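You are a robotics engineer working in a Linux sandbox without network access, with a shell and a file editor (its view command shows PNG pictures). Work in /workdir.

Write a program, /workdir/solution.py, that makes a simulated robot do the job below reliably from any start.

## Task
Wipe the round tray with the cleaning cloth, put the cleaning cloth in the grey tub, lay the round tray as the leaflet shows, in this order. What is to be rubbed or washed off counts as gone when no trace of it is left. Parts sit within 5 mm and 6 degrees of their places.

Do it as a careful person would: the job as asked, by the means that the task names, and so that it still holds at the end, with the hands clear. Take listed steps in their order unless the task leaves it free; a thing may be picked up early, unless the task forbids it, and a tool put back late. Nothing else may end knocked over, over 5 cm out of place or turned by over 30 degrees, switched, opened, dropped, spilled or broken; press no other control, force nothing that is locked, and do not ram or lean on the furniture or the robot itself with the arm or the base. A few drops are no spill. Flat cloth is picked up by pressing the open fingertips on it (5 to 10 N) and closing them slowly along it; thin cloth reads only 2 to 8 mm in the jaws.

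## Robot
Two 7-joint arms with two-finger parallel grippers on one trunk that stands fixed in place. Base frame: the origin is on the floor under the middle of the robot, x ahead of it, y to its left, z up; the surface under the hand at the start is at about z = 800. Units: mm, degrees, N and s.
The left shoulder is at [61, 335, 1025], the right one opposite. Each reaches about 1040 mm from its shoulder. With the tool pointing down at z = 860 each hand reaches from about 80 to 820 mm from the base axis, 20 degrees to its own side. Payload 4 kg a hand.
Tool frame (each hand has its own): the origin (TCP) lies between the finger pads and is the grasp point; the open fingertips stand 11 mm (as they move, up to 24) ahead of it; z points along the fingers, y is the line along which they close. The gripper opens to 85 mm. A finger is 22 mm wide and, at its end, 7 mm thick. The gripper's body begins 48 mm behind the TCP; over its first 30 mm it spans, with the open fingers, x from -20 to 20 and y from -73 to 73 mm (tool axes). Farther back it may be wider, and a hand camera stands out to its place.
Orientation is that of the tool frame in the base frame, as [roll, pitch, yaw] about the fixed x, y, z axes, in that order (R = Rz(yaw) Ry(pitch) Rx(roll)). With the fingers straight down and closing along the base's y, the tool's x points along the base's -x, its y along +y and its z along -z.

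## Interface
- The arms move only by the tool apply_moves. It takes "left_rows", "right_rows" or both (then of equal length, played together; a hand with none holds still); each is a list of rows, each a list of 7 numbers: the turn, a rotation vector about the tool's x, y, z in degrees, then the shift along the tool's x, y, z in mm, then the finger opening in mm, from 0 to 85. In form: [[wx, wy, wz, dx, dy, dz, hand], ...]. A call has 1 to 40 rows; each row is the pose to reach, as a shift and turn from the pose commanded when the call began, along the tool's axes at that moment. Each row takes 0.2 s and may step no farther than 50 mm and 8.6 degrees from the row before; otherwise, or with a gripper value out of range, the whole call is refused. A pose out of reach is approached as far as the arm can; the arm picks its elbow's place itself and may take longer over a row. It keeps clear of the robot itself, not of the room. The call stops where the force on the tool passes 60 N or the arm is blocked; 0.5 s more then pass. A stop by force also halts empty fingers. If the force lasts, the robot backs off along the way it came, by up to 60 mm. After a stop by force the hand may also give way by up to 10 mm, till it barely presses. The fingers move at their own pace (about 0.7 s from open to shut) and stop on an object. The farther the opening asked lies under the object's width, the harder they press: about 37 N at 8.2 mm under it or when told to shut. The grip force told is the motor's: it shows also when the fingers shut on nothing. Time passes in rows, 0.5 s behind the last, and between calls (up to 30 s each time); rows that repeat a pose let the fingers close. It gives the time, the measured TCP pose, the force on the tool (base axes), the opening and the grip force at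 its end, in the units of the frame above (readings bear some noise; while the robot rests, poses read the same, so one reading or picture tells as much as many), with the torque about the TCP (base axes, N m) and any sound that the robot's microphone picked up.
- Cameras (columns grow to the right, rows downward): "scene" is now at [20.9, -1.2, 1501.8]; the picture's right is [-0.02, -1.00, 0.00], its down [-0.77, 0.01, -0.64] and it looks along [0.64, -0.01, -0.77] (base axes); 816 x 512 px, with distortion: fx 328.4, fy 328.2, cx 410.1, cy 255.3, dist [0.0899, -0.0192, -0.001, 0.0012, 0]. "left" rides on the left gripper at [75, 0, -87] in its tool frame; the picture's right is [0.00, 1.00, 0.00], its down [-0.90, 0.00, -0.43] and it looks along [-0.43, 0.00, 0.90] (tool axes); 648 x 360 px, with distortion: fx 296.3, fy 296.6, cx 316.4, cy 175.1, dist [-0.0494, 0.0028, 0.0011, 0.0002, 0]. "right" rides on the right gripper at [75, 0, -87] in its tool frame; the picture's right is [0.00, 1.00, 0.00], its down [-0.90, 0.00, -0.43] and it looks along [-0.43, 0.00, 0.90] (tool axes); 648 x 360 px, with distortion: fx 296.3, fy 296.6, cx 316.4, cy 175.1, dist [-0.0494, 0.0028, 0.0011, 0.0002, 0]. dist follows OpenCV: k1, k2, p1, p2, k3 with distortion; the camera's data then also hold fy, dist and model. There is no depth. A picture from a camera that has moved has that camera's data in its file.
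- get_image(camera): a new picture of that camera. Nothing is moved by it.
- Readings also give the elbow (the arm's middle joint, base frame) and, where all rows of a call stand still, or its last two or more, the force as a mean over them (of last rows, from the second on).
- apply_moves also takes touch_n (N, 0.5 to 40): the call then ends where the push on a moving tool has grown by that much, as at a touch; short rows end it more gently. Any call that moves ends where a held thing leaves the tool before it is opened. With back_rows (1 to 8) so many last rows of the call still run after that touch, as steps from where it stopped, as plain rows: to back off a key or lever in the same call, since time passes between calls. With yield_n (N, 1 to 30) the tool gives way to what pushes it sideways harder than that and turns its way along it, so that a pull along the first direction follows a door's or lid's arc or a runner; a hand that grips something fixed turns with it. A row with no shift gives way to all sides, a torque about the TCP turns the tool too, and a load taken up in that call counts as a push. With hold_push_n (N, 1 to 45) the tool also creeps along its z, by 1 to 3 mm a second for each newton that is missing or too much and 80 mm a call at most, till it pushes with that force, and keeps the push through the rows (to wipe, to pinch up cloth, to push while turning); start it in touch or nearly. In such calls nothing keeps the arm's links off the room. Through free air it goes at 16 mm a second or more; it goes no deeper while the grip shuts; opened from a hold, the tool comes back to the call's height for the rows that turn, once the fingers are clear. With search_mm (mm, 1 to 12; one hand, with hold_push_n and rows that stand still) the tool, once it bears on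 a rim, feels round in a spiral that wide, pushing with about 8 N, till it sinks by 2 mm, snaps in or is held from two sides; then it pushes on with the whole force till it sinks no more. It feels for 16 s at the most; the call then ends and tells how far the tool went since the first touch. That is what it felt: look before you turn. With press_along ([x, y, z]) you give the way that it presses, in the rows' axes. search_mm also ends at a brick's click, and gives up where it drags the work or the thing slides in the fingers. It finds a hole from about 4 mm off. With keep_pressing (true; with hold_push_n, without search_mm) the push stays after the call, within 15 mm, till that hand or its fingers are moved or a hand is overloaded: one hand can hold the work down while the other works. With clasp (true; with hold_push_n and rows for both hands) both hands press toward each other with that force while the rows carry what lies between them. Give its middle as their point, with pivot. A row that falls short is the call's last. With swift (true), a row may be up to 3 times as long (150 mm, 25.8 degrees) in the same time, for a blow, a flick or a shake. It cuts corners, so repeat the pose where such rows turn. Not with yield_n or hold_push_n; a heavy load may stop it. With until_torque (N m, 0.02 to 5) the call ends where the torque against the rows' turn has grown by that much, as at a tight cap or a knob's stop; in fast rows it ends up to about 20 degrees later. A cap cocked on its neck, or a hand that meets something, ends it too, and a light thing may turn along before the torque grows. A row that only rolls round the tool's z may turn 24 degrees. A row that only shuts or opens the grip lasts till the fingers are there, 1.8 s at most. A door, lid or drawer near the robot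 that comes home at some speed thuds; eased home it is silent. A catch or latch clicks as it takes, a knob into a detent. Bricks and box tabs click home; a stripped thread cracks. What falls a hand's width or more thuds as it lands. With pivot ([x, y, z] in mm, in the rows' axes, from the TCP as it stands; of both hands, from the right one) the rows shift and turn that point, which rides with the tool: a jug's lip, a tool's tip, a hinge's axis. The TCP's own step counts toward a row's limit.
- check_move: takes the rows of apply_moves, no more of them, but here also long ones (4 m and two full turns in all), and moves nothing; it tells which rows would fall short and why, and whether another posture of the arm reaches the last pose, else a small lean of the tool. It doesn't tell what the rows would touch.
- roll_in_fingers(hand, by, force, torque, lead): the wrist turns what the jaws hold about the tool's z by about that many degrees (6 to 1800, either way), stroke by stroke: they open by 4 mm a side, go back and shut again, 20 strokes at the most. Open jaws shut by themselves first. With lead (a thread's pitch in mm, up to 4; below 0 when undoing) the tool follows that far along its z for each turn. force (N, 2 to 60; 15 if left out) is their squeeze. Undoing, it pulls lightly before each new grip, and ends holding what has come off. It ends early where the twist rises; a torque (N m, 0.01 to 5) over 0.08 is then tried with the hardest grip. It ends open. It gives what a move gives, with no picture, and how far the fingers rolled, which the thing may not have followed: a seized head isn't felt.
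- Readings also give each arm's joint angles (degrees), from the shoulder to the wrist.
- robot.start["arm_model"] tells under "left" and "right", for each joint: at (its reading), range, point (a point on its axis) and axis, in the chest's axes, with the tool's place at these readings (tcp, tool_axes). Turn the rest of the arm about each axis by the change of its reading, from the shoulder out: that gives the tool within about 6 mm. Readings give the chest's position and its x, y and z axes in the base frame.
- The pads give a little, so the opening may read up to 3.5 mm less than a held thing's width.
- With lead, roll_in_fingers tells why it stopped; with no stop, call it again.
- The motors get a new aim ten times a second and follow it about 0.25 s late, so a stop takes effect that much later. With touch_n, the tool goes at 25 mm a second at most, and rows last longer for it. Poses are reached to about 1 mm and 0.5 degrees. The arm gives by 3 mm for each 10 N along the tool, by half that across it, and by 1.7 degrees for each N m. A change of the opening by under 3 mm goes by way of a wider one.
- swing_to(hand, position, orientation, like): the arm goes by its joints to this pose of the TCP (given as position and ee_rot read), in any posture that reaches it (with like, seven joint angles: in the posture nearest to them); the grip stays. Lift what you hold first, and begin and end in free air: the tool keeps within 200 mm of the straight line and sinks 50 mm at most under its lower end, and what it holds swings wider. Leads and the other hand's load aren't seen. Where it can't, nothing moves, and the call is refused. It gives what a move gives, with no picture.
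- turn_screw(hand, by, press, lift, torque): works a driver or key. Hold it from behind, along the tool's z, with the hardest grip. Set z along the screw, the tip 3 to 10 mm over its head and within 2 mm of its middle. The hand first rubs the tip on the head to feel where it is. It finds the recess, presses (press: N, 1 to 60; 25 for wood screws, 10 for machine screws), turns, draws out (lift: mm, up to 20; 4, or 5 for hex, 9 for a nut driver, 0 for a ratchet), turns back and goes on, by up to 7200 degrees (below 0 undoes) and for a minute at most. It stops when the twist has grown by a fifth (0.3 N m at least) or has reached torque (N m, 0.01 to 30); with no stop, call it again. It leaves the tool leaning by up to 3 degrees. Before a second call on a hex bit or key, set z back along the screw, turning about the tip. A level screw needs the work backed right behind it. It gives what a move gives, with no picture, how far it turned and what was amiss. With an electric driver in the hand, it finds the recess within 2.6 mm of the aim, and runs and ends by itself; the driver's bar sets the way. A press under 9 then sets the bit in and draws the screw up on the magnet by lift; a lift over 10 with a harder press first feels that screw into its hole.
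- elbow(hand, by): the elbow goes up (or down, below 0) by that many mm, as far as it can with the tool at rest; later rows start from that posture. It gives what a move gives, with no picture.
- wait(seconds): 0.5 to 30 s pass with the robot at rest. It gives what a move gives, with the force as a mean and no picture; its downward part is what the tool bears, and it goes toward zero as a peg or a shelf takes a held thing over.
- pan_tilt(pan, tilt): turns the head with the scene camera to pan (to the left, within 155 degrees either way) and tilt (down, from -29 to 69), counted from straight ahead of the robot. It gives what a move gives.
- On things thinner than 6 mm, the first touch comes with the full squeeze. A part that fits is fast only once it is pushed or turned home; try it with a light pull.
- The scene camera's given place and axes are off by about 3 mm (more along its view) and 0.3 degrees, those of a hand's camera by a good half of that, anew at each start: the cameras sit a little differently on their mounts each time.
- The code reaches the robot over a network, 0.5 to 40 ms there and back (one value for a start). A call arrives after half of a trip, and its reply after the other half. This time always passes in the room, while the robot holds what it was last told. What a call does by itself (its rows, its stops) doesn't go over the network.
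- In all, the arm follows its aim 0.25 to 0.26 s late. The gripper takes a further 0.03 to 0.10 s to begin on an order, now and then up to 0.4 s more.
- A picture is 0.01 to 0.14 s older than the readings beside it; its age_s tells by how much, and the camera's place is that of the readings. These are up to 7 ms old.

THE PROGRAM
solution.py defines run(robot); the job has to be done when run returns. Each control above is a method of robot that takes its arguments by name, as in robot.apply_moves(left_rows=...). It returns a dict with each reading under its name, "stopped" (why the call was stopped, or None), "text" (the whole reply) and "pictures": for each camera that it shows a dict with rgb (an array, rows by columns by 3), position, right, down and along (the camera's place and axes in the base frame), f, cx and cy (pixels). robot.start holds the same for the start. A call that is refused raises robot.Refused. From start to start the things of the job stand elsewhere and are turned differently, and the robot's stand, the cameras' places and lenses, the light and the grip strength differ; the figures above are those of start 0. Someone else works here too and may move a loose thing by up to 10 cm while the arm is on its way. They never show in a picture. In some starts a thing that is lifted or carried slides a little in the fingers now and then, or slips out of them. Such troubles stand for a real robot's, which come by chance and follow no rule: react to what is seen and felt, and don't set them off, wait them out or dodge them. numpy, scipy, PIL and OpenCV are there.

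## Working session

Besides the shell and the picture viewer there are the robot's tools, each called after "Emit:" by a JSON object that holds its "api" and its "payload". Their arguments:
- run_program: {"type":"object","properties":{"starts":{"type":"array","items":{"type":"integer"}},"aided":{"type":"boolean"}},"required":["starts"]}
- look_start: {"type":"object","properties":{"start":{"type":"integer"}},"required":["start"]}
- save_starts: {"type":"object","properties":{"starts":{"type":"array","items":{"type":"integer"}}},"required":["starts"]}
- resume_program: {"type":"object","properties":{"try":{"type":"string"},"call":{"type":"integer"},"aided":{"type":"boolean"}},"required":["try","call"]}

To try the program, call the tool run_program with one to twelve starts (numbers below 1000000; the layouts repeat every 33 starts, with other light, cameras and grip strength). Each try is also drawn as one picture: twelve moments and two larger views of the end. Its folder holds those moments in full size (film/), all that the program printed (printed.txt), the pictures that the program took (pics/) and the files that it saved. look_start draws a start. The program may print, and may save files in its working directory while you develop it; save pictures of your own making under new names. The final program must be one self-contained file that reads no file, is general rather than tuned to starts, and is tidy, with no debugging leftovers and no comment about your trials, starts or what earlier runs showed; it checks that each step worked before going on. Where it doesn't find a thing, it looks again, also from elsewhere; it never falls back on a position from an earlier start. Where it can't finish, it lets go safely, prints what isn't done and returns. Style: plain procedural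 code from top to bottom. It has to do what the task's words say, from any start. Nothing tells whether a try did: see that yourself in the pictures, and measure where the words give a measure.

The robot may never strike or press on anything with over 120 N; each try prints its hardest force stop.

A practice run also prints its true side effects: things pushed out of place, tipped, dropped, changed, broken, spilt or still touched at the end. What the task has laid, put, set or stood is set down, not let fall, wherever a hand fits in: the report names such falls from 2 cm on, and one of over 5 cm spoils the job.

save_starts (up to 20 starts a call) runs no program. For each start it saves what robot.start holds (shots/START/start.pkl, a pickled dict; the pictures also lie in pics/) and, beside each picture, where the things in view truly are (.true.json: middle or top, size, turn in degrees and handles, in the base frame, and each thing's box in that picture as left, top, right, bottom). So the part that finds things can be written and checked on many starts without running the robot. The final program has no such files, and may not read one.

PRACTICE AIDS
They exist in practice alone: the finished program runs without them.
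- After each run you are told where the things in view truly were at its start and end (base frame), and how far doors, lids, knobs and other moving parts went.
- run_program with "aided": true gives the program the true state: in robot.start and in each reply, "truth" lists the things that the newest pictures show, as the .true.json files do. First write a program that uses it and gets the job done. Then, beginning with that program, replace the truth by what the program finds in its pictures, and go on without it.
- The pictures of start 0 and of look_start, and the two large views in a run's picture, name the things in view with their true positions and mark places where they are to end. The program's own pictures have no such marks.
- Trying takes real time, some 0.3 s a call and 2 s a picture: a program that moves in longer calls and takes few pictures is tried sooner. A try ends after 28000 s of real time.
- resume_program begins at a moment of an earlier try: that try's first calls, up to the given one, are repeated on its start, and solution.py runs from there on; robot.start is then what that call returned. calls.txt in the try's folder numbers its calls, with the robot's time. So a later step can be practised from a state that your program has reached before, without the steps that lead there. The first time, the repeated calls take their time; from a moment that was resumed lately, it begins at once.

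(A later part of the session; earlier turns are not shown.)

```bash
cd /workdir && cat src/e_find.py src/f_wipe.py
```

```text
# ---------------------------------------------------------------- finding things

def support(job, item):
    """The part that a thing rests on at its place, or None."""
    return next((part for part in job["parts"] if part["kind"] == RESTS_ON.get(item["kind"]) and apart(part, item) < 12), None)


def on_top(job, part):
    """The part that rests on this one, or None."""
    return next((other for other in job["parts"] if support(job, other) is part), None)


def on_tray(job, item):
    return beside(job["tray"], item["foot"]) < 0


def level(job, item):
    """The height at which a part's foot rests at its place."""
    if support(job, item) is not None:
        return support(job, item)["foot"][2] + SEAT[item["kind"]]
    return COUNTER + max([FLOOR[kind] for kind in FLOOR if beside(job[kind], item["foot"]) < 0], default=0)


def in_view(view, item):
    """The share of a thing's top edge that the picture can show."""
    u, v = project(view, item["foot"] + outline(item["kind"])[0] @ about_z(item["yaw"]).T + SHAPE[item["kind"]][3] * UP)
    return map_coordinates(view["free"], [v, u], order=1).mean()


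def confirm(job, part, view):
    """Fit a known part anew in a close view; gives how well it shows there, or 0 if it is gone."""
    if part["upset"]:
        score = refine(part, [view], (1, 1, 1, 1, 1, 1))["score"]
        return score if score > FAINT else 0
    rough = search(part["kind"], [view], part["foot"], (12, 12), part["foot"][2])[0]
    if rough["score"] < CLEAR:
        return rough["score"] if rough["score"] > FAINT and apart(rough, part) < 6 else 0
    fine = refine(rough, [view], (1.5, 1.5, 2, 0, 0, 2))
    part.update(foot=along_ray(fine, view, level(job, fine)), yaw=part["yaw"] + askew(fine, part))
    return rough["score"]


def all_there(job, view):
    """Whether the parts off the round tray still stand where they were, as far as the view looks down on them."""
    rays = [(part, part["foot"] - view["position"]) for part in job["parts"] if not on_tray(job, part)]
    seen = [part for part, ray in rays if np.hypot(*ray[:2]) < -ray[2] and in_view(view, part) > 0.6]
    return job["just surveyed"] or all(confirm(job, dict(part), view) for part in seen)


def follow(item, view):
    """A tray or the tub as the view shows it, at its old place or near it; None if it does not show."""
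    guesses = [item] + search(item["kind"], [view], item["foot"], (110, 110), COUNTER, 3)
    fine = best_of(refine(guess, [view], (5, 5, 0, 0, 0, 1.5)) for guess in guesses)
    return fine if fine["score"] > 0.45 else None


def may_lean(job, part):
    """Whether a part overlaps a rim or another part, or may sit cocked on what carries it."""
    base = support(job, part)
    if base is not None:
        return part["kind"] == "lid" or apart(part, base) > 4
    return clearance(others(job, part, part), skin(part)) < -0.5


def measure_freely(job, hand, part, view):
    """Fit a part's height and lean too, in views from three sides; false if it does not show."""
    spots = [part["foot"] + about_z(bearing(hand, part["foot"])) @ [-45, side, 0] for side in (-65, 65)]
    views = [view] + [look_at(job, hand, spot) for spot in spots if viewpoint(hand, spot, 235) is not None]
    if has_fallen(part):
        best = search_fallen(views, middle_of(part)[None])
    else:
        heights = level(job, part) + np.arange(0, 20 if support(job, part) else 60, 8)
        guesses = [search(part["kind"], views, along_ray(part, view, z), (15, 15), z)[0] for z in heights]
        best = fit_freely(sorted(guesses, key=lambda guess: -guess["score"])[:3], views)
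    if best["score"] < 0.44 or best["foot"][2] < COUNTER - 6:
        return False
    if np.linalg.norm(best["lean"]) > 6 or abs(best["foot"][2] - level(job, best)) > 6:
        best["upset"] = True
    else:
        best = thing(best["kind"], np.r_[best["foot"][:2], level(job, best)], best["yaw"])
    part.update(best, yaw=part["yaw"] + askew(best, part))
    return True


def look_closely(job, hand, part):
    """Look down on a part and fit it anew; gives the view, or None if the part is gone."""
    view = look_at(job, hand, part["foot"])
    shown = not part["upset"] and confirm(job, part, view) >= CLEAR
    if shown and not may_lean(job, part) or measure_freely(job, hand, part, view) or shown:
        return view
    job["parts"] = [other for other in job["parts"] if other is not part]
    job["ruled out"].append(part)
    return None


def in_line(view, item, other):
    """Whether a view shows a thing's top just where it shows the top or the foot of another."""
    ray = top_of(item) - view["position"]
    misses = np.cross(ray / np.linalg.norm(ray), np.array([top_of(other), other["foot"]]) - view["position"])
    return np.linalg.norm(misses, axis=1).min() < 14


def find_again(job, hand, part, spot):
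    """Look for a part round the spot where the hand let go of it or lost it; false if it is not there."""
    view = look_at(job, hand, spot, 290)
    known = [other for other in job["parts"] if other is not part and other["kind"] != RESTS_ON.get(part["kind"])]
    heights = COUNTER + np.array([4, 22, 57 if part["kind"] == "lid" else 38])
    found = [item for z in heights for item in search(part["kind"], [view], spot, (100, 100), z, 4)]
    found = [item for item in found if not any(in_line(view, item, other) for other in known)]
    fits = [fit_freely([item], [view]) for item in sorted(found, key=lambda item: -item["score"])[:4]]
    fits = [fit for fit in fits if np.linalg.norm(fit["lean"]) < 50]
    if fits:
        part.update(best_of(fits), upset=True)
    return look_closely(job, hand, part) is not None


def read_print(soap, view):
    """Set the soap's yaw so that its print reads upright: the upper line of it is the bolder one."""
    grid = soap["foot"] + plan_grid((0, 0), (23, 14), 0.5) @ about_z(soap["yaw"]).T
    flat = from_above(view, mix(view, DARK), grid, SHAPE["soap"][3])
    ink = (flat - cv2.morphologyEx(flat, cv2.MORPH_OPEN, np.ones((15, 15), np.uint8))).mean(axis=0)
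    if ink[8:28].sum() > ink[29:49].sum():
        soap["yaw"] += 180


def look_at_tray(job):
    return look_at(job, "right", job["tray"]["foot"], 335)


def find_tray(job):
    """Find the round tray from the head, then closely from the right hand."""
    for pan in (None, -15, 15, 0):
        park(job, "right")
        if pan is not None:
            note(job, job["robot"].pan_tilt(pan=pan, tilt=48))
        for rough in search("tray", [snap(job, "scene")], (650, 0), (300, 550), COUNTER, 2):
            if rough["score"] > 0.5 and viewpoint("right", rough["foot"], 335) is not None:
                job["tray"] = follow(rough, look_at(job, "right", rough["foot"], 335))
                if job["tray"]:
                    if apart(job["tray"], rough) < 15:
                        job["scene shift"] = job["scene shift"] + job["tray"]["foot"] - rough["foot"]
                    return
    raise RuntimeError("the round tray was not found")


def measure_tray(job):
    """Fit the round tray in three close views; what is on it has moved with it."""
    laid, before = [part for part in job["parts"] if on_tray(job, part)], job["tray"]
    job["tray"] = follow(before, look_at_tray(job))
    if job["tray"] is None:
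        find_tray(job)
    views = [look_at(job, "right", job["tray"]["foot"] + [x, y, 0], 245) for x, y in ((-50, -50), (40, 0), (-50, 45))]
    job["tray"] = refine(job["tray"], views, (2, 2, 0, 0, 0, 0))
    if apart(job["tray"], before) > 3:
        for part in laid:
            part["foot"] = part["foot"] + job["tray"]["foot"] - before["foot"]


def inspect_tray(job, view):
    """See that the round tray and the parts on it are where they were; false if a part is gone."""
    seen = follow(job["tray"], view)
    if seen is None or apart(seen, job["tray"]) > 4.5:
        measure_tray(job)
        view = look_at_tray(job)
    count = len(job["parts"])
    for part in [part for part in job["parts"] if on_tray(job, part) and on_top(job, part) is None]:
        seen = dict(part)
        if in_view(view, part) > 0.7 and (not confirm(job, seen, view) or max(apart(seen, part), abs(askew(seen, part))) > 3):
            look_closely(job, "right", part)
    return len(job["parts"]) == count


def find_parts(job, views, least):
    """Add the parts that the views show to those known on the round tray; gives the kinds still missing."""
    middle, wanted = job["tray"]["foot"], list(PARTS)
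    job["parts"] = [part for part in job["parts"] if on_tray(job, part) or part["upset"]]
    for part in job["parts"]:
        wanted.remove(part["kind"])
    for kind in dict.fromkeys(wanted):
        found = search(kind, views, middle + [-150, 270, 0], (310, 500), COUNTER + 2, 12)
        for base in job["parts"]:
            if base["kind"] == RESTS_ON.get(kind) and on_top(job, base) is None:
                found += search(kind, views, base["foot"], (8, 8), base["foot"][2] + SEAT[kind])
        for rough in sorted(found, key=lambda item: -item["score"]):
            taken = any(apart(part, rough) < 42 and part is not support(job, rough) for part in job["parts"])
            mistaken = any(apart(item, rough) < 10 and item["kind"] == kind for item in job["ruled out"])
            astray = rough["foot"][0] > middle[0] - 50 and beside(job["tray"], rough["foot"]) > 60
            if kind in wanted and not (taken or mistaken or astray) and rough["score"] > least * (0.66 if kind == "beaker" else 1):
                rough["foot"][2] = level(job, rough)
                job["parts"].append(dict(rough, tries=0))
                wanted.remove(kind)
    if "beaker" in wanted and find_fallen(job, views, least + 0.1):
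        wanted.remove("beaker")
    return wanted


def find_fallen(job, views, least):
    """Add a beaker that lies on its side to the parts; false if the views show none."""
    spots = plan_grid(job["tray"]["foot"] + [-150, 170, 0], (310, 400), 5).reshape(-1, 3) + (COUNTER + 35) * UP
    free = beside(job["tub"], spots) > 0
    for part in job["parts"]:
        free &= (part["kind"] != "beaker") | (np.linalg.norm(spots - middle_of(part), axis=1) > 50)
    fallen = search_fallen(views, spots[free])
    if fallen["score"] > least:
        job["parts"].append(dict(fallen, tries=0))
    return fallen["score"] > least


def overview(job, hand, shift=(0, 0)):
    """A view from high over the counter's front."""
    x, y, _ = job["tray"]["foot"]
    swing(job, hand, np.array([x - 370 + shift[0], 540 if hand == "left" else y + 200 + shift[1], 1094, 0, 18]))
    return snap(job, hand)


def survey(job):
    """Find the steel tray, the tub and all parts not yet laid, with all three cameras."""
    middle = job["tray"]["foot"]
    for shift, least in (((0, 0), 0.48), ((-40, -90), 0.44), ((40, 70), 0.38)):
        park(job, "left")
        park(job, "right")
        views = [snap(job, "scene"), overview(job, "left", shift), overview(job, "right", shift)]
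        if job["parts"]:
            views.append(look_at_tray(job))
        for kind in ("steel", "tub"):
            rough = search(kind, views, middle + [-280, 170, 0], (150, 400), COUNTER)[0]
            if rough["score"] > FAINT:
                job[kind] = refine(rough, views[2:3], (3, 3, 0, 0, 0, 1.5))
        missing = [kind for kind in ("steel", "tub") if job[kind] is None] or find_parts(job, views, least)
        job["just surveyed"] = True
        if not missing:
            return
    job["ruled out"] = []
    if job["steel"] is None or job["tub"] is None:
        raise RuntimeError("the grey tub or the steel tray was not found")


def calibrate(job, hand):
    """See one round part from three sides to learn how the hand's camera sits on its mount."""
    turns = (-80, 0, 80)
    for part in sorted(job["parts"], key=lambda item: abs(np.linalg.norm(item["foot"] - SHOULDER[hand]) - 520)):
        if is_round(part["kind"]) and all(viewpoint(hand, part["foot"], 235, turn) is not None for turn in turns):
            rows, seen = [], []
            for turn in turns:
                view = look_at(job, hand, part["foot"], turn=turn)
                rough = search(part["kind"], [view], part["foot"], (15, 15), part["foot"][2])[0]
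                if rough["score"] < CLEAR:
                    break
                seen += list(refine(rough, [view], (1.5, 1.5, 4, 0, 0, 0))["foot"] - part["foot"])
                rows += list(np.c_[np.eye(3)[:, :2], -job[hand]["axes"]])
            else:
                answer = np.linalg.lstsq(np.array(rows), np.array(seen), rcond=None)[0]
                if np.abs(np.array(rows) @ answer - seen).max() < 2.5 and np.abs(answer[2:]).max() < 9:
                    job[hand]["camera shift"] = answer[2:]
                    return


# ---------------------------------------------------------------- wiping

def cloth_points(job, view, z):
    """Where the cloth shows on the level plane at height z: brighter than the round tray, or pinker than the rest."""
    grid, eye = plan_grid(job["tray"]["foot"] + [-130, 50, 0], (290, 240), 2), view["position"]
    colour = cv2.GaussianBlur(from_above(view, view["log"], grid, z), (0, 0), 0.8)
    free = from_above(view, view["free"], grid, z) > 0.9
    for part in job["parts"]:
        if part["kind"] == "lid":
            free &= beside(part, eye + (grid - eye) * (eye[2] - part["foot"][2] - 10) / (eye[2] - z)) > 8
    rim = beside(job["tray"], eye + (grid - eye) * (eye[2] - COUNTER - SHAPE["tray"][3]) / (eye[2] - z))
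    bright, pink = colour.max(axis=2), colour @ np.float32(PINK)
    pink = pink > np.median(pink[free & (rim > 5)]) + 0.085
    bright = bright > (np.percentile(bright[free & (rim < 0)], 35) + 0.45 if (free & (rim < 0)).any() else 0)
    cloth = free & np.where(rim < -8, bright, pink & (bright | (rim > 5)))
    cloth = cv2.morphologyEx(cloth.astype(np.uint8), cv2.MORPH_OPEN, np.ones((7, 7), np.uint8))
    count, labels = cv2.connectedComponents(cv2.dilate(cloth, np.ones((7, 7), np.uint8)))
    largest = np.bincount(labels[cloth > 0], minlength=count).argmax()
    return grid[(labels == largest) & (cloth > 0)]


def find_cloth(job):
    """The cloth's points, looked for on the round tray, at the tub and beside them."""
    for kind, shift in (("tray", (0, 0, 0)), ("tub", (30, 0, 0)), ("tray", (-170, 150, 0))):
        view = look_at(job, "right", job[kind]["foot"] + shift, 335)
        if not any(shift[1:]):
            job[kind] = follow(job[kind], view) or job[kind]
        points = cloth_points(job, view, COUNTER + 15)
        if len(points) > 900:
            return points
    raise RuntimeError("the cloth was not found")


def plan_pinch(job, points):
    """A pose and opening near the cloth's middle at which the fingers meet nothing else."""
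    middle, things = points.mean(axis=0), [job[kind] for kind in FLOOR] + job["parts"]
    spots = sorted(points[::23], key=lambda point: np.linalg.norm(point - middle))
    for spot, opening, heading in product([middle] + spots, (85, 55, 35), (0, 45, -45, 90, -90)):
        pose = np.r_[spot[:2], COUNTER + 8 + fingertip(opening), heading, 10]
        if in_reach("right", pose) and clearance(things, pose[:3] + hand_points(opening) @ tool_axes(pose).T) > 3:
            return pose, opening
    raise RuntimeError("the fingers cannot get at the cloth")


def holds_cloth(job):
    return job["right"]["opening"] == 0 and 1.5 < job["right"]["width"] < 45


def fetch_cloth(job):
    """Press the open fingertips on the cloth and close them slowly along it, unless it is in the hand already."""
    arm = job["right"]
    for _ in range(5):
        if holds_cloth(job):
            return
        if arm["opening"] == 0:
            let_go(job, "right", 60)
        pose, opening = plan_pinch(job, find_cloth(job))
        if not travel(job, "right", raised(pose, 50), opening):
            continue
        move(job, "right", [raised(pose, -8)], touch_n=4)
        for _ in range(6):
            if not set_opening(job, "right", *np.arange(arm["width"] - 4.7, 0, -4.7), 0, 0, 0, 0, hold_push_n=8):
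                break
        move(job, "right", [raised(arm["pose"], 30)], step=15, rest=1)
    if not holds_cloth(job):
        raise RuntimeError("the cloth could not be picked up")


def carry_cloth(job, pose):
    """Take the cloth to a pose, high enough for it to hang free on the way; false if it is lost."""
    arm = job["right"]
    over_tray = max(beside(job["tray"], arm["at"]), beside(job["tray"], pose[:3])) < 0
    height = max(pose[2], arm["at"][2], COUNTER + (60 if over_tray else 175 if arm["width"] > 9 else 260))
    for _ in range(3):
        stopped = move(job, "right", [at_height(arm["pose"], height), at_height(pose, height), pose], step=35, rest=2)
        if not stopped or not holds_cloth(job):
            return holds_cloth(job)
    raise RuntimeError(f"the cloth could not be carried ({stopped})")


def rub(job, rings):
    """Rub the cloth round the tray's floor in rings; false if it leaves the fingers."""
    arm, middle = job["right"], job["tray"]["foot"][:2] - [3, 0]
    if carry_cloth(job, np.r_[middle + [rings[0], 0], COUNTER + 62, 0, 20]):
        move(job, "right", [at_height(arm["pose"], COUNTER + 26)], touch_n=3)
    for index, radius in enumerate(rings):
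        if holds_cloth(job):
            angles = np.linspace(0, 2 * np.pi, max(9, int(radius * 0.23)) + 1) * (-1) ** index
            stops = [np.r_[middle + radius * np.array([np.cos(a), np.sin(a)]), arm["at"][2], 0, 20] for a in angles]
            move(job, "right", stops, step=30, hold_push_n=6, press_along=(-UP @ arm["axes"]).tolist())
    return holds_cloth(job)


def count_specks(job, view):
    """Count the small bright points on the tray's floor."""
    grid = plan_grid(job["tray"]["foot"], (128, 128), 0.7)
    flat, free = (from_above(view, image, grid, COUNTER + FLOOR["tray"]) for image in (mix(view, CONTRAST), view["free"]))
    floor = (free > 0.9) & (beside(job["tray"], grid) < -25)
    around = cv2.dilate(flat, cv2.circle(np.zeros((11, 11), np.uint8), (5, 5), 5, 1))
    specks = (flat - around > 0.06) & (around < np.median(flat[floor]) + 0.35) & floor
    return cv2.connectedComponents(specks.astype(np.uint8))[0] - 1


def tray_is_clean(job):
    """Look at the tray past both sides of the cloth in the hand."""
    specks = 0
    for x, y in ((-10, 105), (-10, -105), (-90, -105), (-90, 105)):
        pose = np.r_[job["tray"]["foot"] + [x, y, 235], 0, 25]
        pose[:3] -= tool_axes(pose) @ CAMERA
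        if not carry_cloth(job, pose):
            return False
        view = snap(job, "right")
        job["tray"] = follow(job["tray"], view) or job["tray"]
        specks += count_specks(job, view)
    return specks < 3


def wipe_tray(job):
    """Wipe until no speck shows; false if some still do."""
    for rings in ((25, 55, 80, 99, 92, 67, 40, 12), (10, 35, 62, 88, 102, 96, 75, 48)) * 3:
        fetch_cloth(job)
        if rub(job, rings) and tray_is_clean(job):
            return True
    return False


def lower_cloth(job):
    """Lay the cloth in the hand on the floor of the tub."""
    above = np.r_[job["tub"]["foot"][:2], COUNTER + 175, wrap(job["tub"]["yaw"] + 90, 180), 0]
    for _ in range(3):
        if not carry_cloth(job, at_height(above, max(above[2], job["right"]["at"][2]))):
            return
        job["tub"] = follow(job["tub"], snap(job, "right")) or job["tub"]
        above[:2], above[3] = job["tub"]["foot"][:2], wrap(job["tub"]["yaw"] + 90, 180)
        if np.linalg.norm((job["right"]["at"] - above[:3])[:2]) < 10:
            break
    move(job, "right", [at_height(above, job["right"]["at"][2]), at_height(above, COUNTER + 85)], step=25)
    move(job, "right", [at_height(above, COUNTER + 26)], touch_n=3)
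    let_go(job, "right", 60)


def cloth_to_tub(job):
    """Put the cloth in the tub, and again if any of it shows on or beyond the rim."""
    for _ in range(4):
        fetch_cloth(job)
        lower_cloth(job)
        if job["right"]["opening"] == 0:
            let_go(job, "right", 60)
        view = look_at(job, "right", job["tub"]["foot"], 280)
        job["tub"] = follow(job["tub"], view) or job["tub"]
        points = cloth_points(job, view, COUNTER + SHAPE["tub"][3])
        if len(points) > 600 and (beside(job["tub"], points) > -2).sum() < 10:
            return
    raise RuntimeError("the cloth does not lie inside the tub")
```

```bash
cd /workdir && cat src/g_lay.py src/z_dev.py drop.py build.sh
```

```text
# ---------------------------------------------------------------- laying

def holds(job, hand):
    return job[hand]["load"] is not None and job[hand]["width"] > job[hand]["opening"] + 1.5


def check_around(job, hand, part):
    """Fit a part and its neighbours anew; false if it or another part is no longer where it was."""
    if hand == "right" and not on_tray(job, part) and not all_there(job, overview(job, hand)):
        return False
    view = look_closely(job, hand, part)
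    if view is None:
        return False
    if part["kind"] == "soap" and not part["upset"]:
        read_print(part, view)
    job["steel"] = refine(job["steel"], [view], (1.5, 1.5, 0, 0, 0, 0.4))
    for item in job["parts"]:
        if item is not part and not on_tray(job, item) and in_view(view, item) > 0.7 and beside(item, part["foot"]) < 100:
            confirm(job, item, view)
    return all_there(job, view)


def pick_up(job, plan):
    """Grip the part of a plan; false if something has moved or the part is not in the fingers afterwards."""
    hand, part, grip = plan["hand"], plan["part"], plan["grip"]
    arm, free = job[hand], overlap(plan) + 8 + 8 * part["upset"]
    if not travel(job, hand, raised(plan["take"], free + 17), plan["wide"]):
        return False
    before, view = dict(part), snap(job, hand)
    if not (confirm(job, part, view) and all_there(job, view)) or max(apart(part, before), abs(askew(part, before))) > 5:
        return False
    take = grip_pose(part, grip, plan["take"][3] + askew(part, before), plan["tilt"])
    if move(job, hand, [raised(take, free)], touch_n=4):
        return False
    settle(job, hand, raised(take, free))
    move(job, hand, [take], touch_n=4)
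    if arm["at"][2] < take[2] + 3:
        settle(job, hand, take)
    elif arm["at"][2] > take[2] + 3 + 4 * part["upset"]:
        return False
    set_opening(job, hand, *[grip[2] - 12] * 3)
    if not max(grip[2] - 4.5, 1.5) < arm["width"] < grip[2] + 4:
        return False
    plan["take"], arm["load"] = arm["pose"].copy(), plan
    return True


def carry(job, plan, pose):
    """Take the held part to a pose or over it; false if it is lost or stopped on the way."""
    hand = plan["hand"]
    for extra in (0, 25, 80):
        if holds(job, hand) and not move(job, hand, plan_route(job, plan, job[hand]["pose"], pose, extra), step=32, rest=1):
            return holds(job, hand)
    return False


def held_part(job, plan, sag):
    """Where the part in the fingers is now, if it has sunk by sag; the camera shows whether it has slid sideways."""
    arm, part, take = job[plan["hand"]], plan["part"], plan["take"]
    foot = arm["at"] + arm["axes"] @ tool_axes(take).T @ (part["foot"] - take[:3]) - sag * UP
    gripped, view = thing(part["kind"], foot, part["yaw"] + arm["pose"][3] - take[3]), snap(job, plan["hand"])
    rough = search(part["kind"], [view], foot, (18, 18), foot[2])[0]
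    if rough["score"] < 0.45:
        return gripped
    seen = refine(rough, [view], (1.5, 1.5, 3, 0, 0, 2))
    shift = along_ray(seen, view, foot[2]) - foot
    return thing(part["kind"], foot + shift * (0.5 if np.linalg.norm(shift) < 2.5 else 1), gripped["yaw"] + askew(seen, gripped))


def set_down(job, plan):
    """Carry the held part to its goal and lower it till it bears; false if it is lost or finds no seat."""
    hand, part, goal = plan["hand"], plan["part"], plan["goal"]
    arm, sag, leeway = job[hand], 0.0, min(2.6 + 0.7 * len(job["failed grips"]), 5)
    move(job, hand, [raised(plan["take"], 12)], step=7)
    if not carry(job, plan, raised(plan["put"], 20)):
        return False
    for attempt in range(4):
        held = held_part(job, plan, sag)
        turn = askew(goal, held)
        put = np.r_[goal["foot"] + about_z(turn) @ (arm["at"] - held["foot"]), arm["pose"][3] + turn, arm["pose"][4]]
        settle(job, hand, at_height(put, max(put[2] + 12, arm["at"][2])))
        touched = move(job, hand, [raised(put, -9)], step=3, touch_n=3)
        error = arm["at"] - put[:3]
        if not holds(job, hand):
            return False
        if touched and np.linalg.norm(error[:2]) < 1.8 + 0.4 * attempt and abs(error[2]) < leeway:
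            part.update(goal, foot=goal["foot"] + error * [1, 1, 0], tries=part["tries"] + on_tray(job, goal))
            return True
        if support(job, goal) is None:
            sag = np.clip(sag + error[2], -10, overlap(plan) + 6)
        move(job, hand, [at_height(arm["pose"], max(put[2], arm["at"][2]) + 14)], rest=1)
    return False


def put_back(job, hand):
    """Set a part that is still in the fingers down where it was taken, or failing that under the hand."""
    plan = job[hand]["load"]
    if holds(job, hand):
        carry(job, plan, raised(plan["take"], 25))
    if holds(job, hand):
        move(job, hand, [at_height(job[hand]["pose"], plan["take"][2] - 12)], step=3, touch_n=3)


def transfer(job, plan):
    """Carry out one plan; false if things have to be looked for again."""
    hand, part = plan["hand"], plan["part"]
    if not job[hand]["camera shift"].any():
        calibrate(job, hand)
    if not check_around(job, hand, part):
        return False
    plan = plan_transfer(job, hand, part, plan["goal"])
    if plan is None or part["upset"] and on_tray(job, plan["goal"]):
        return True
    gripped = pick_up(job, plan)
    laid = gripped and set_down(job, plan)
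    if not laid:
        job["failed grips"].append(plan["take"])
        put_back(job, hand)
    spot = np.r_[job[hand]["at"][:2], COUNTER]
    let_go(job, hand, plan["loose" if laid else "wide"])
    job["just surveyed"] = False
    if not laid:
        found = find_again(job, hand, part, spot)
        return inspect_tray(job, look_at_tray(job)) and found and gripped
    job["ruled out"] = []
    view = look_closely(job, hand, part)
    return view is not None and (not on_tray(job, part) or inspect_tray(job, view))


def what_is_left(job):
    """The empty places of the leaflet's first unfinished stage, and the parts that are not in a place."""
    spare, first = list(job["parts"]), []
    for stage in LEAFLET:
        empty = []
        for kind, x, y in stage:
            goal = thing(kind, job["tray"]["foot"] + [x, y, 0], LEAFLET_YAW)
            if support(job, goal) is not None:
                goal["foot"] = 0.3 * goal["foot"] + 0.7 * support(job, goal)["foot"]
            goal["foot"][2] = level(job, goal)
            rest = [part for part in spare if part["kind"] != kind or part["upset"]
                    or max(apart(part, goal), abs(askew(part, goal)) - 1) > min(2.6 + 0.5 * part["tries"], 4.6)]
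            if len(rest) == len(spare):
                empty.append(goal)
            spare = rest
        first = first or empty
    return first, spare


def lay_tray(job):
    """Lay the parts stage by stage, until a last look shows them all in their places."""
    measure_tray(job)
    setbacks, job["just surveyed"] = 0, False
    for _ in range(45):
        goals, spare = what_is_left(job)
        if goals:
            plan = plan_next(job, goals, spare)
            try:
                fine = plan is not None and transfer(job, plan)
            except RuntimeError:
                fine = False
            setbacks += 3 * (plan is None)
        else:
            fine = inspect_tray(job, look_at_tray(job))
            if fine and not what_is_left(job)[0]:
                return
        if not fine:
            setbacks += 1
            if setbacks > 14:
                break
            survey(job)
    raise RuntimeError("not in place: " + ", ".join(goal["kind"] for goal in what_is_left(job)[0]))


# ---------------------------------------------------------------- the job

def give_up(job):
    """Set down what the hands hold and take them clear."""
    for hand in SHOULDER:
        if holds(job, hand):
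            put_back(job, hand)
        elif hand == "right" and holds_cloth(job):
            move(job, hand, [at_height(job[hand]["pose"], COUNTER + 26)], touch_n=3)
        let_go(job, hand, job[hand]["width"] + 15)
    for hand in SHOULDER:
        park(job, hand)


def run(robot):
    job = {"robot": robot, "scene shift": np.zeros(3), "tray": None, "steel": None, "tub": None,
           "parts": [], "ruled out": [], "failed grips": [], "just surveyed": False}
    for hand, heading in (("left", -180), ("right", 180)):
        job[hand] = {"pose": np.array([0.0, 0, 0, heading, 0]), "opening": 85.0, "camera shift": np.zeros(3), "load": None}
    note(job, robot.start)
    left = ["wipe the round tray", "put the cloth in the grey tub", "lay the round tray"]
    try:
        park(job, "left")
        find_tray(job)
        survey(job)
        calibrate(job, "right")
        if not wipe_tray(job):
            print("Not done: specks still show on the round tray.")
        left.pop(0)
        cloth_to_tub(job)
        left.pop(0)
        lay_tray(job)
        left.pop(0)
        park(job, "right")
    except (RuntimeError, robot.Refused) as trouble:
        print(f"Not done: {'; '.join(left) or 'take the hands clear'} ({trouble}).")
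        try:
            give_up(job)
        except (RuntimeError, robot.Refused) as trouble:
            print(f"The hands are not clear ({trouble}).")


# ================= development tail
import builtins, traceback, time as _t
_LOG = open("log.txt", "w")
np.set_printoptions(precision=1, suppress=True, linewidth=200)
_J = {}
def _s(x):
    if isinstance(x, dict) and "kind" in x:
        return f"<{x['kind']} {x['foot']} y{x['yaw']:.1f}" + (f" s{x['score']:.2f}" if 'score' in x else "") + (f" lean{x['lean'][:2]}" if x['lean'].any() else "") + " UPSET" * x["upset"] + ">"
    if isinstance(x, dict) and "take" in x:
        return f"<plan {x['hand']} {_s(x['part'])}->{x['goal']['foot']} w{x['grip'][2]} take{x['take']} put{x['put']} c{x['clear']:.1f} wide{x['wide']}>"
    if isinstance(x, dict): return "."
    if isinstance(x, float): return f"{x:.2f}"
    if isinstance(x, (list, tuple)): return "[" + " ".join(_s(i) for i in x[:3]) + "]"
    return str(x)
def _log(*a): builtins.print("%6.1f" % _J.get("t", 0), *a, file=_LOG, flush=True)
def print(*a): _log("PRINT", *a); builtins.print(*a)
class _Proxy:
    def __init__(s, r): s.r = r; s.start = r.start; s.Refused = r.Refused; s.n = 0
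    def __getattr__(s, name):
        def f(**k):
            if name == "apply_moves" and _J.get("drop"):
                for row in k.get("left_rows", k.get("right_rows"))[-2:]: row[6] = _J["drop"]
                _J["drop"] = None
            r = getattr(s.r, name)(**k); s.n += 1; _J["t"] = r.get("time_s", _J.get("t", 0))
            if name == "get_image": _log(f"  #{s.n} pic", k["camera"]); _J["truth"] = r.get("truth")
            elif name == "apply_moves":
                h = "left" if "left_rows" in k else "right"
                _log(f"  #{s.n} {h[0]} n{len(k[h + '_rows'])}", *[f"{a}={v}" for a, v in k.items() if "rows" not in a and a != "press_along"], np.array(r[h + "_position"]), "w", r[h + "_width"], "f", np.array(r[h + "_ft_force"]), "q", np.array(r[h + "_joint angles"]).round().astype(int), (r["stopped"] or "").replace("the force on the tool changed by as much as was asked", "TOUCH").split("; the comm")[0], *[f"{a}:{v}" for a, v in r.items() if "sound" in a or "heard" in a])
            else: _log(f"  #{s.n}", name, k.get("hand"), r.get(k.get("hand", "") + "_position"), r.get(k.get("hand", "") + "_joint angles"), r.get("stopped"))
            return r
        return f
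_K = {'coaster':'coaster','tooth beaker':'beaker','oblong soap dish':'dish','wrapped soap':'soap','cotton pad jar':'jar','jar lid':'lid','grey tub':'tub','steel service tray':'steel','round tray':'tray'}
def _tr(x):
    T = [t for t in _J.get("truth") or [] if x and _K.get(t["name"]) == x["kind"]]
    if not T: return ""
    t = min(T, key=lambda t: np.linalg.norm(np.array(t["centre"][:2]) - x["foot"][:2]))
    return f"{x['kind']} err {x['foot'] + axes_of(x) @ UP * SHAPE[x['kind']][3] / 2 - t['centre']} tilt {t.get('tilt')}" + ("" if is_round(x["kind"]) else f" dyaw {wrap(x['yaw'] - t['yaw']):.1f}")
def _wrap(name):
    g = globals()[name]
    def f(*a, **k):
        r = g(*a, **k)
        if name == "held_part":
            arm, pl = a[0][a[1]["hand"]], a[1]; tn = arm["pose"][3] - pl["take"][3]
            ex = thing(r["kind"], arm["at"] + about_z(tn) @ (pl["part"]["foot"] - pl["take"][:3]), pl["part"]["yaw"] + tn)
            _J["held"] = r["foot"] - arm["at"]; _J["goal"] = pl["goal"]["foot"]
            _log("  EXP", _s(ex), _tr(ex), "FIT", _tr(r), "SLID", r["foot"] - ex["foot"], round(askew(r, ex), 1))
        if name in ("find_again", "survey"): _log("  TRUTH", *[f"{_K[t['name']]}{t['centre']}t{t['tilt']}" for t in _J.get("truth") or [] if t["name"] in _K and (t.get("tilt") or name == "find_again" and _K[t["name"]] == a[2]["kind"])])
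        if name == "measure_freely": _log("  LEAN", _s(a[2]), _tr(a[2]), r)
        if name == "set_down" and "held" in _J: _log("  SEAT", a[1]["part"]["kind"], a[0][a[1]["hand"]]["at"] + _J.pop("held") - _J["goal"], r)
        if name == "follow" and r: _log("  CONF", _tr(r))
        if name == "measure_tray": _log("  MEAS", _s(a[0]["tray"]), _tr(a[0]["tray"]))
        if name in ("cloth_points", "find_cloth"): _log(name, len(r), r.mean(0) if len(r) else "", "tub", beside(a[0]["tub"], r).max() if len(r) else ""); return r
        if name == "look_closely": _log(name, _s(a[2]), "=>", r is not None); return r
        if name == "confirm" and r: _log("  CONF", _tr(a[1]))
        _log(name, *[_s(x) for x in a if not (isinstance(x, dict) and "robot" in x)], "=>", _s(r))
        if name == "calibrate": _log("  shift", a[0][a[1]]["camera shift"])
        if name == "survey": _log("  SURVEY", *[_s(p) for p in a[0]["parts"] + [a[0]["steel"], a[0]["tub"]]])
        return r
    globals()[name] = f
for _n in _WRAP.split():
    if _n in globals(): _wrap(_n)
_run = run
def run(robot):
    try: _run(_Proxy(robot))
    except Exception: _log(traceback.format_exc()); builtins.print("CRASH")

_carry = carry
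_R = np.random.default_rng(int(_t.time() * 1000) % 100000)
def wipe_tray(job): return True
def carry(job, plan, pose):
    hand, kind = plan["hand"], plan["part"]["kind"]
    if _J.get(kind, 0) >= PARTS.count(kind) or not holds(job, hand): return _carry(job, plan, pose)
    _J[kind] = _J.get(kind, 0) + 1
    stops = plan_route(job, plan, job[hand]["pose"], pose, 0)
    k = min(int(_R.integers(2, len(stops) + 3)), len(stops))
    if k > 10 and move(job, hand, stops[:k - 8], step=32): return holds(job, hand)
    _J["drop"] = min(85, job[hand]["width"] + 10)
    move(job, hand, stops[k - 8 if k > 10 else 0:k], step=32)
    _log("DROP", kind, k, len(stops), job[hand]["at"])
    job[hand]["load"] = None
    return False
#!/bin/bash
cd /workdir; cat src/[a-g]_*.py > solution.py
if [ "$1" = dev ]; then echo '_WRAP="confirm follow look_closely measure_tray inspect_tray survey calibrate find_cloth cloth_points plan_pinch count_specks plan_next pick_up held_part set_down put_back measure_freely find_again all_there transfer"' >> solution.py; cat src/z_dev.py >> solution.py; [ -n "$2" ] && cat $2 >> solution.py; fi
python -c "import ast;ast.parse(open('solution.py').read())" && wc -l solution.py
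```

```bash
cd /workdir && sed 's/if _J.get(kind, 0) >= PARTS.count(kind) or not holds/if kind != "beaker" or _J.get(kind, 0) >= PARTS.count(kind) or not holds/' drop.py > dropb.py && diff drop.py dropb.py; cat drops.py; cat summ.py; ./build.sh dev dropb.py
```

```text
7c7
<     if _J.get(kind, 0) >= PARTS.count(kind) or not holds(job, hand): return _carry(job, plan, pose)
---
>     if kind != "beaker" or _J.get(kind, 0) >= PARTS.count(kind) or not holds(job, hand): return _carry(job, plan, pose)
import sys,re,glob
for f in sorted(glob.glob(f'runs/{sys.argv[1]}*/log.txt')):
    L=open(f).read().splitlines();print(f[5:-8]);d=None
    for l in L:
        m=re.search(r'#(\d+)',l)
        if m:n=m[1]
        m=re.search(r'DROP (\w+) (\d+) (\d+) (.*)',l)
        if m:d=f'  #{n} {m[1]} {m[2]}/{m[3]} {m[4]}'
        if 'held thing left' in l and 'hold_push' not in l and not d:d=f'  #{n} real?'
        if 'TRUTH' in l and d:print(d,l.split('TRUTH')[1].replace('.0','')[:120],end=' ');d=None;w=1
        m=re.search(r'find_again \w+ <(.*)> .* => (\w+)',l)
        if m and w:print('L' if 'lean' in m[1] else '',m[2]);w=0
import sys,re,glob
for d in sys.argv[1:]:
  for f in sorted(glob.glob(f'runs/{d}*/log.txt')):
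    L=open(f).read().splitlines()
    print('==',f,L[-1][:7])
    n=0
    for l in L:
        m=re.search(r'#(\d+)',l)
        if m:n=m.group(1)
        s=l[7:].strip()
        if s.startswith('PRINT') or 'Traceback' in l or 'Error' in l: print('  ',l[:6],'#',n,s[:200])
        elif re.match(r'(look_closely|inspect_tray|pick_up|set_down) ',s) and s.endswith('False'): print('  ',l[:6],'#',n,s[:110],'False')
        elif s.startswith('survey'): print('  ',l[:6],'#',n,'survey')
        elif s.startswith('shift'): print('  ',l[:6],s)
        elif s.startswith('#') and re.search(r'\] [a-zA-Z]',s.split(' q ')[-1]) and 'TOUCH' not in s and 'swing_to' not in s and 'touch_n' not in s: print('  ',l[:6],s[:60],'...',s.split('] ')[-1][:120])
1414 solution.py
```

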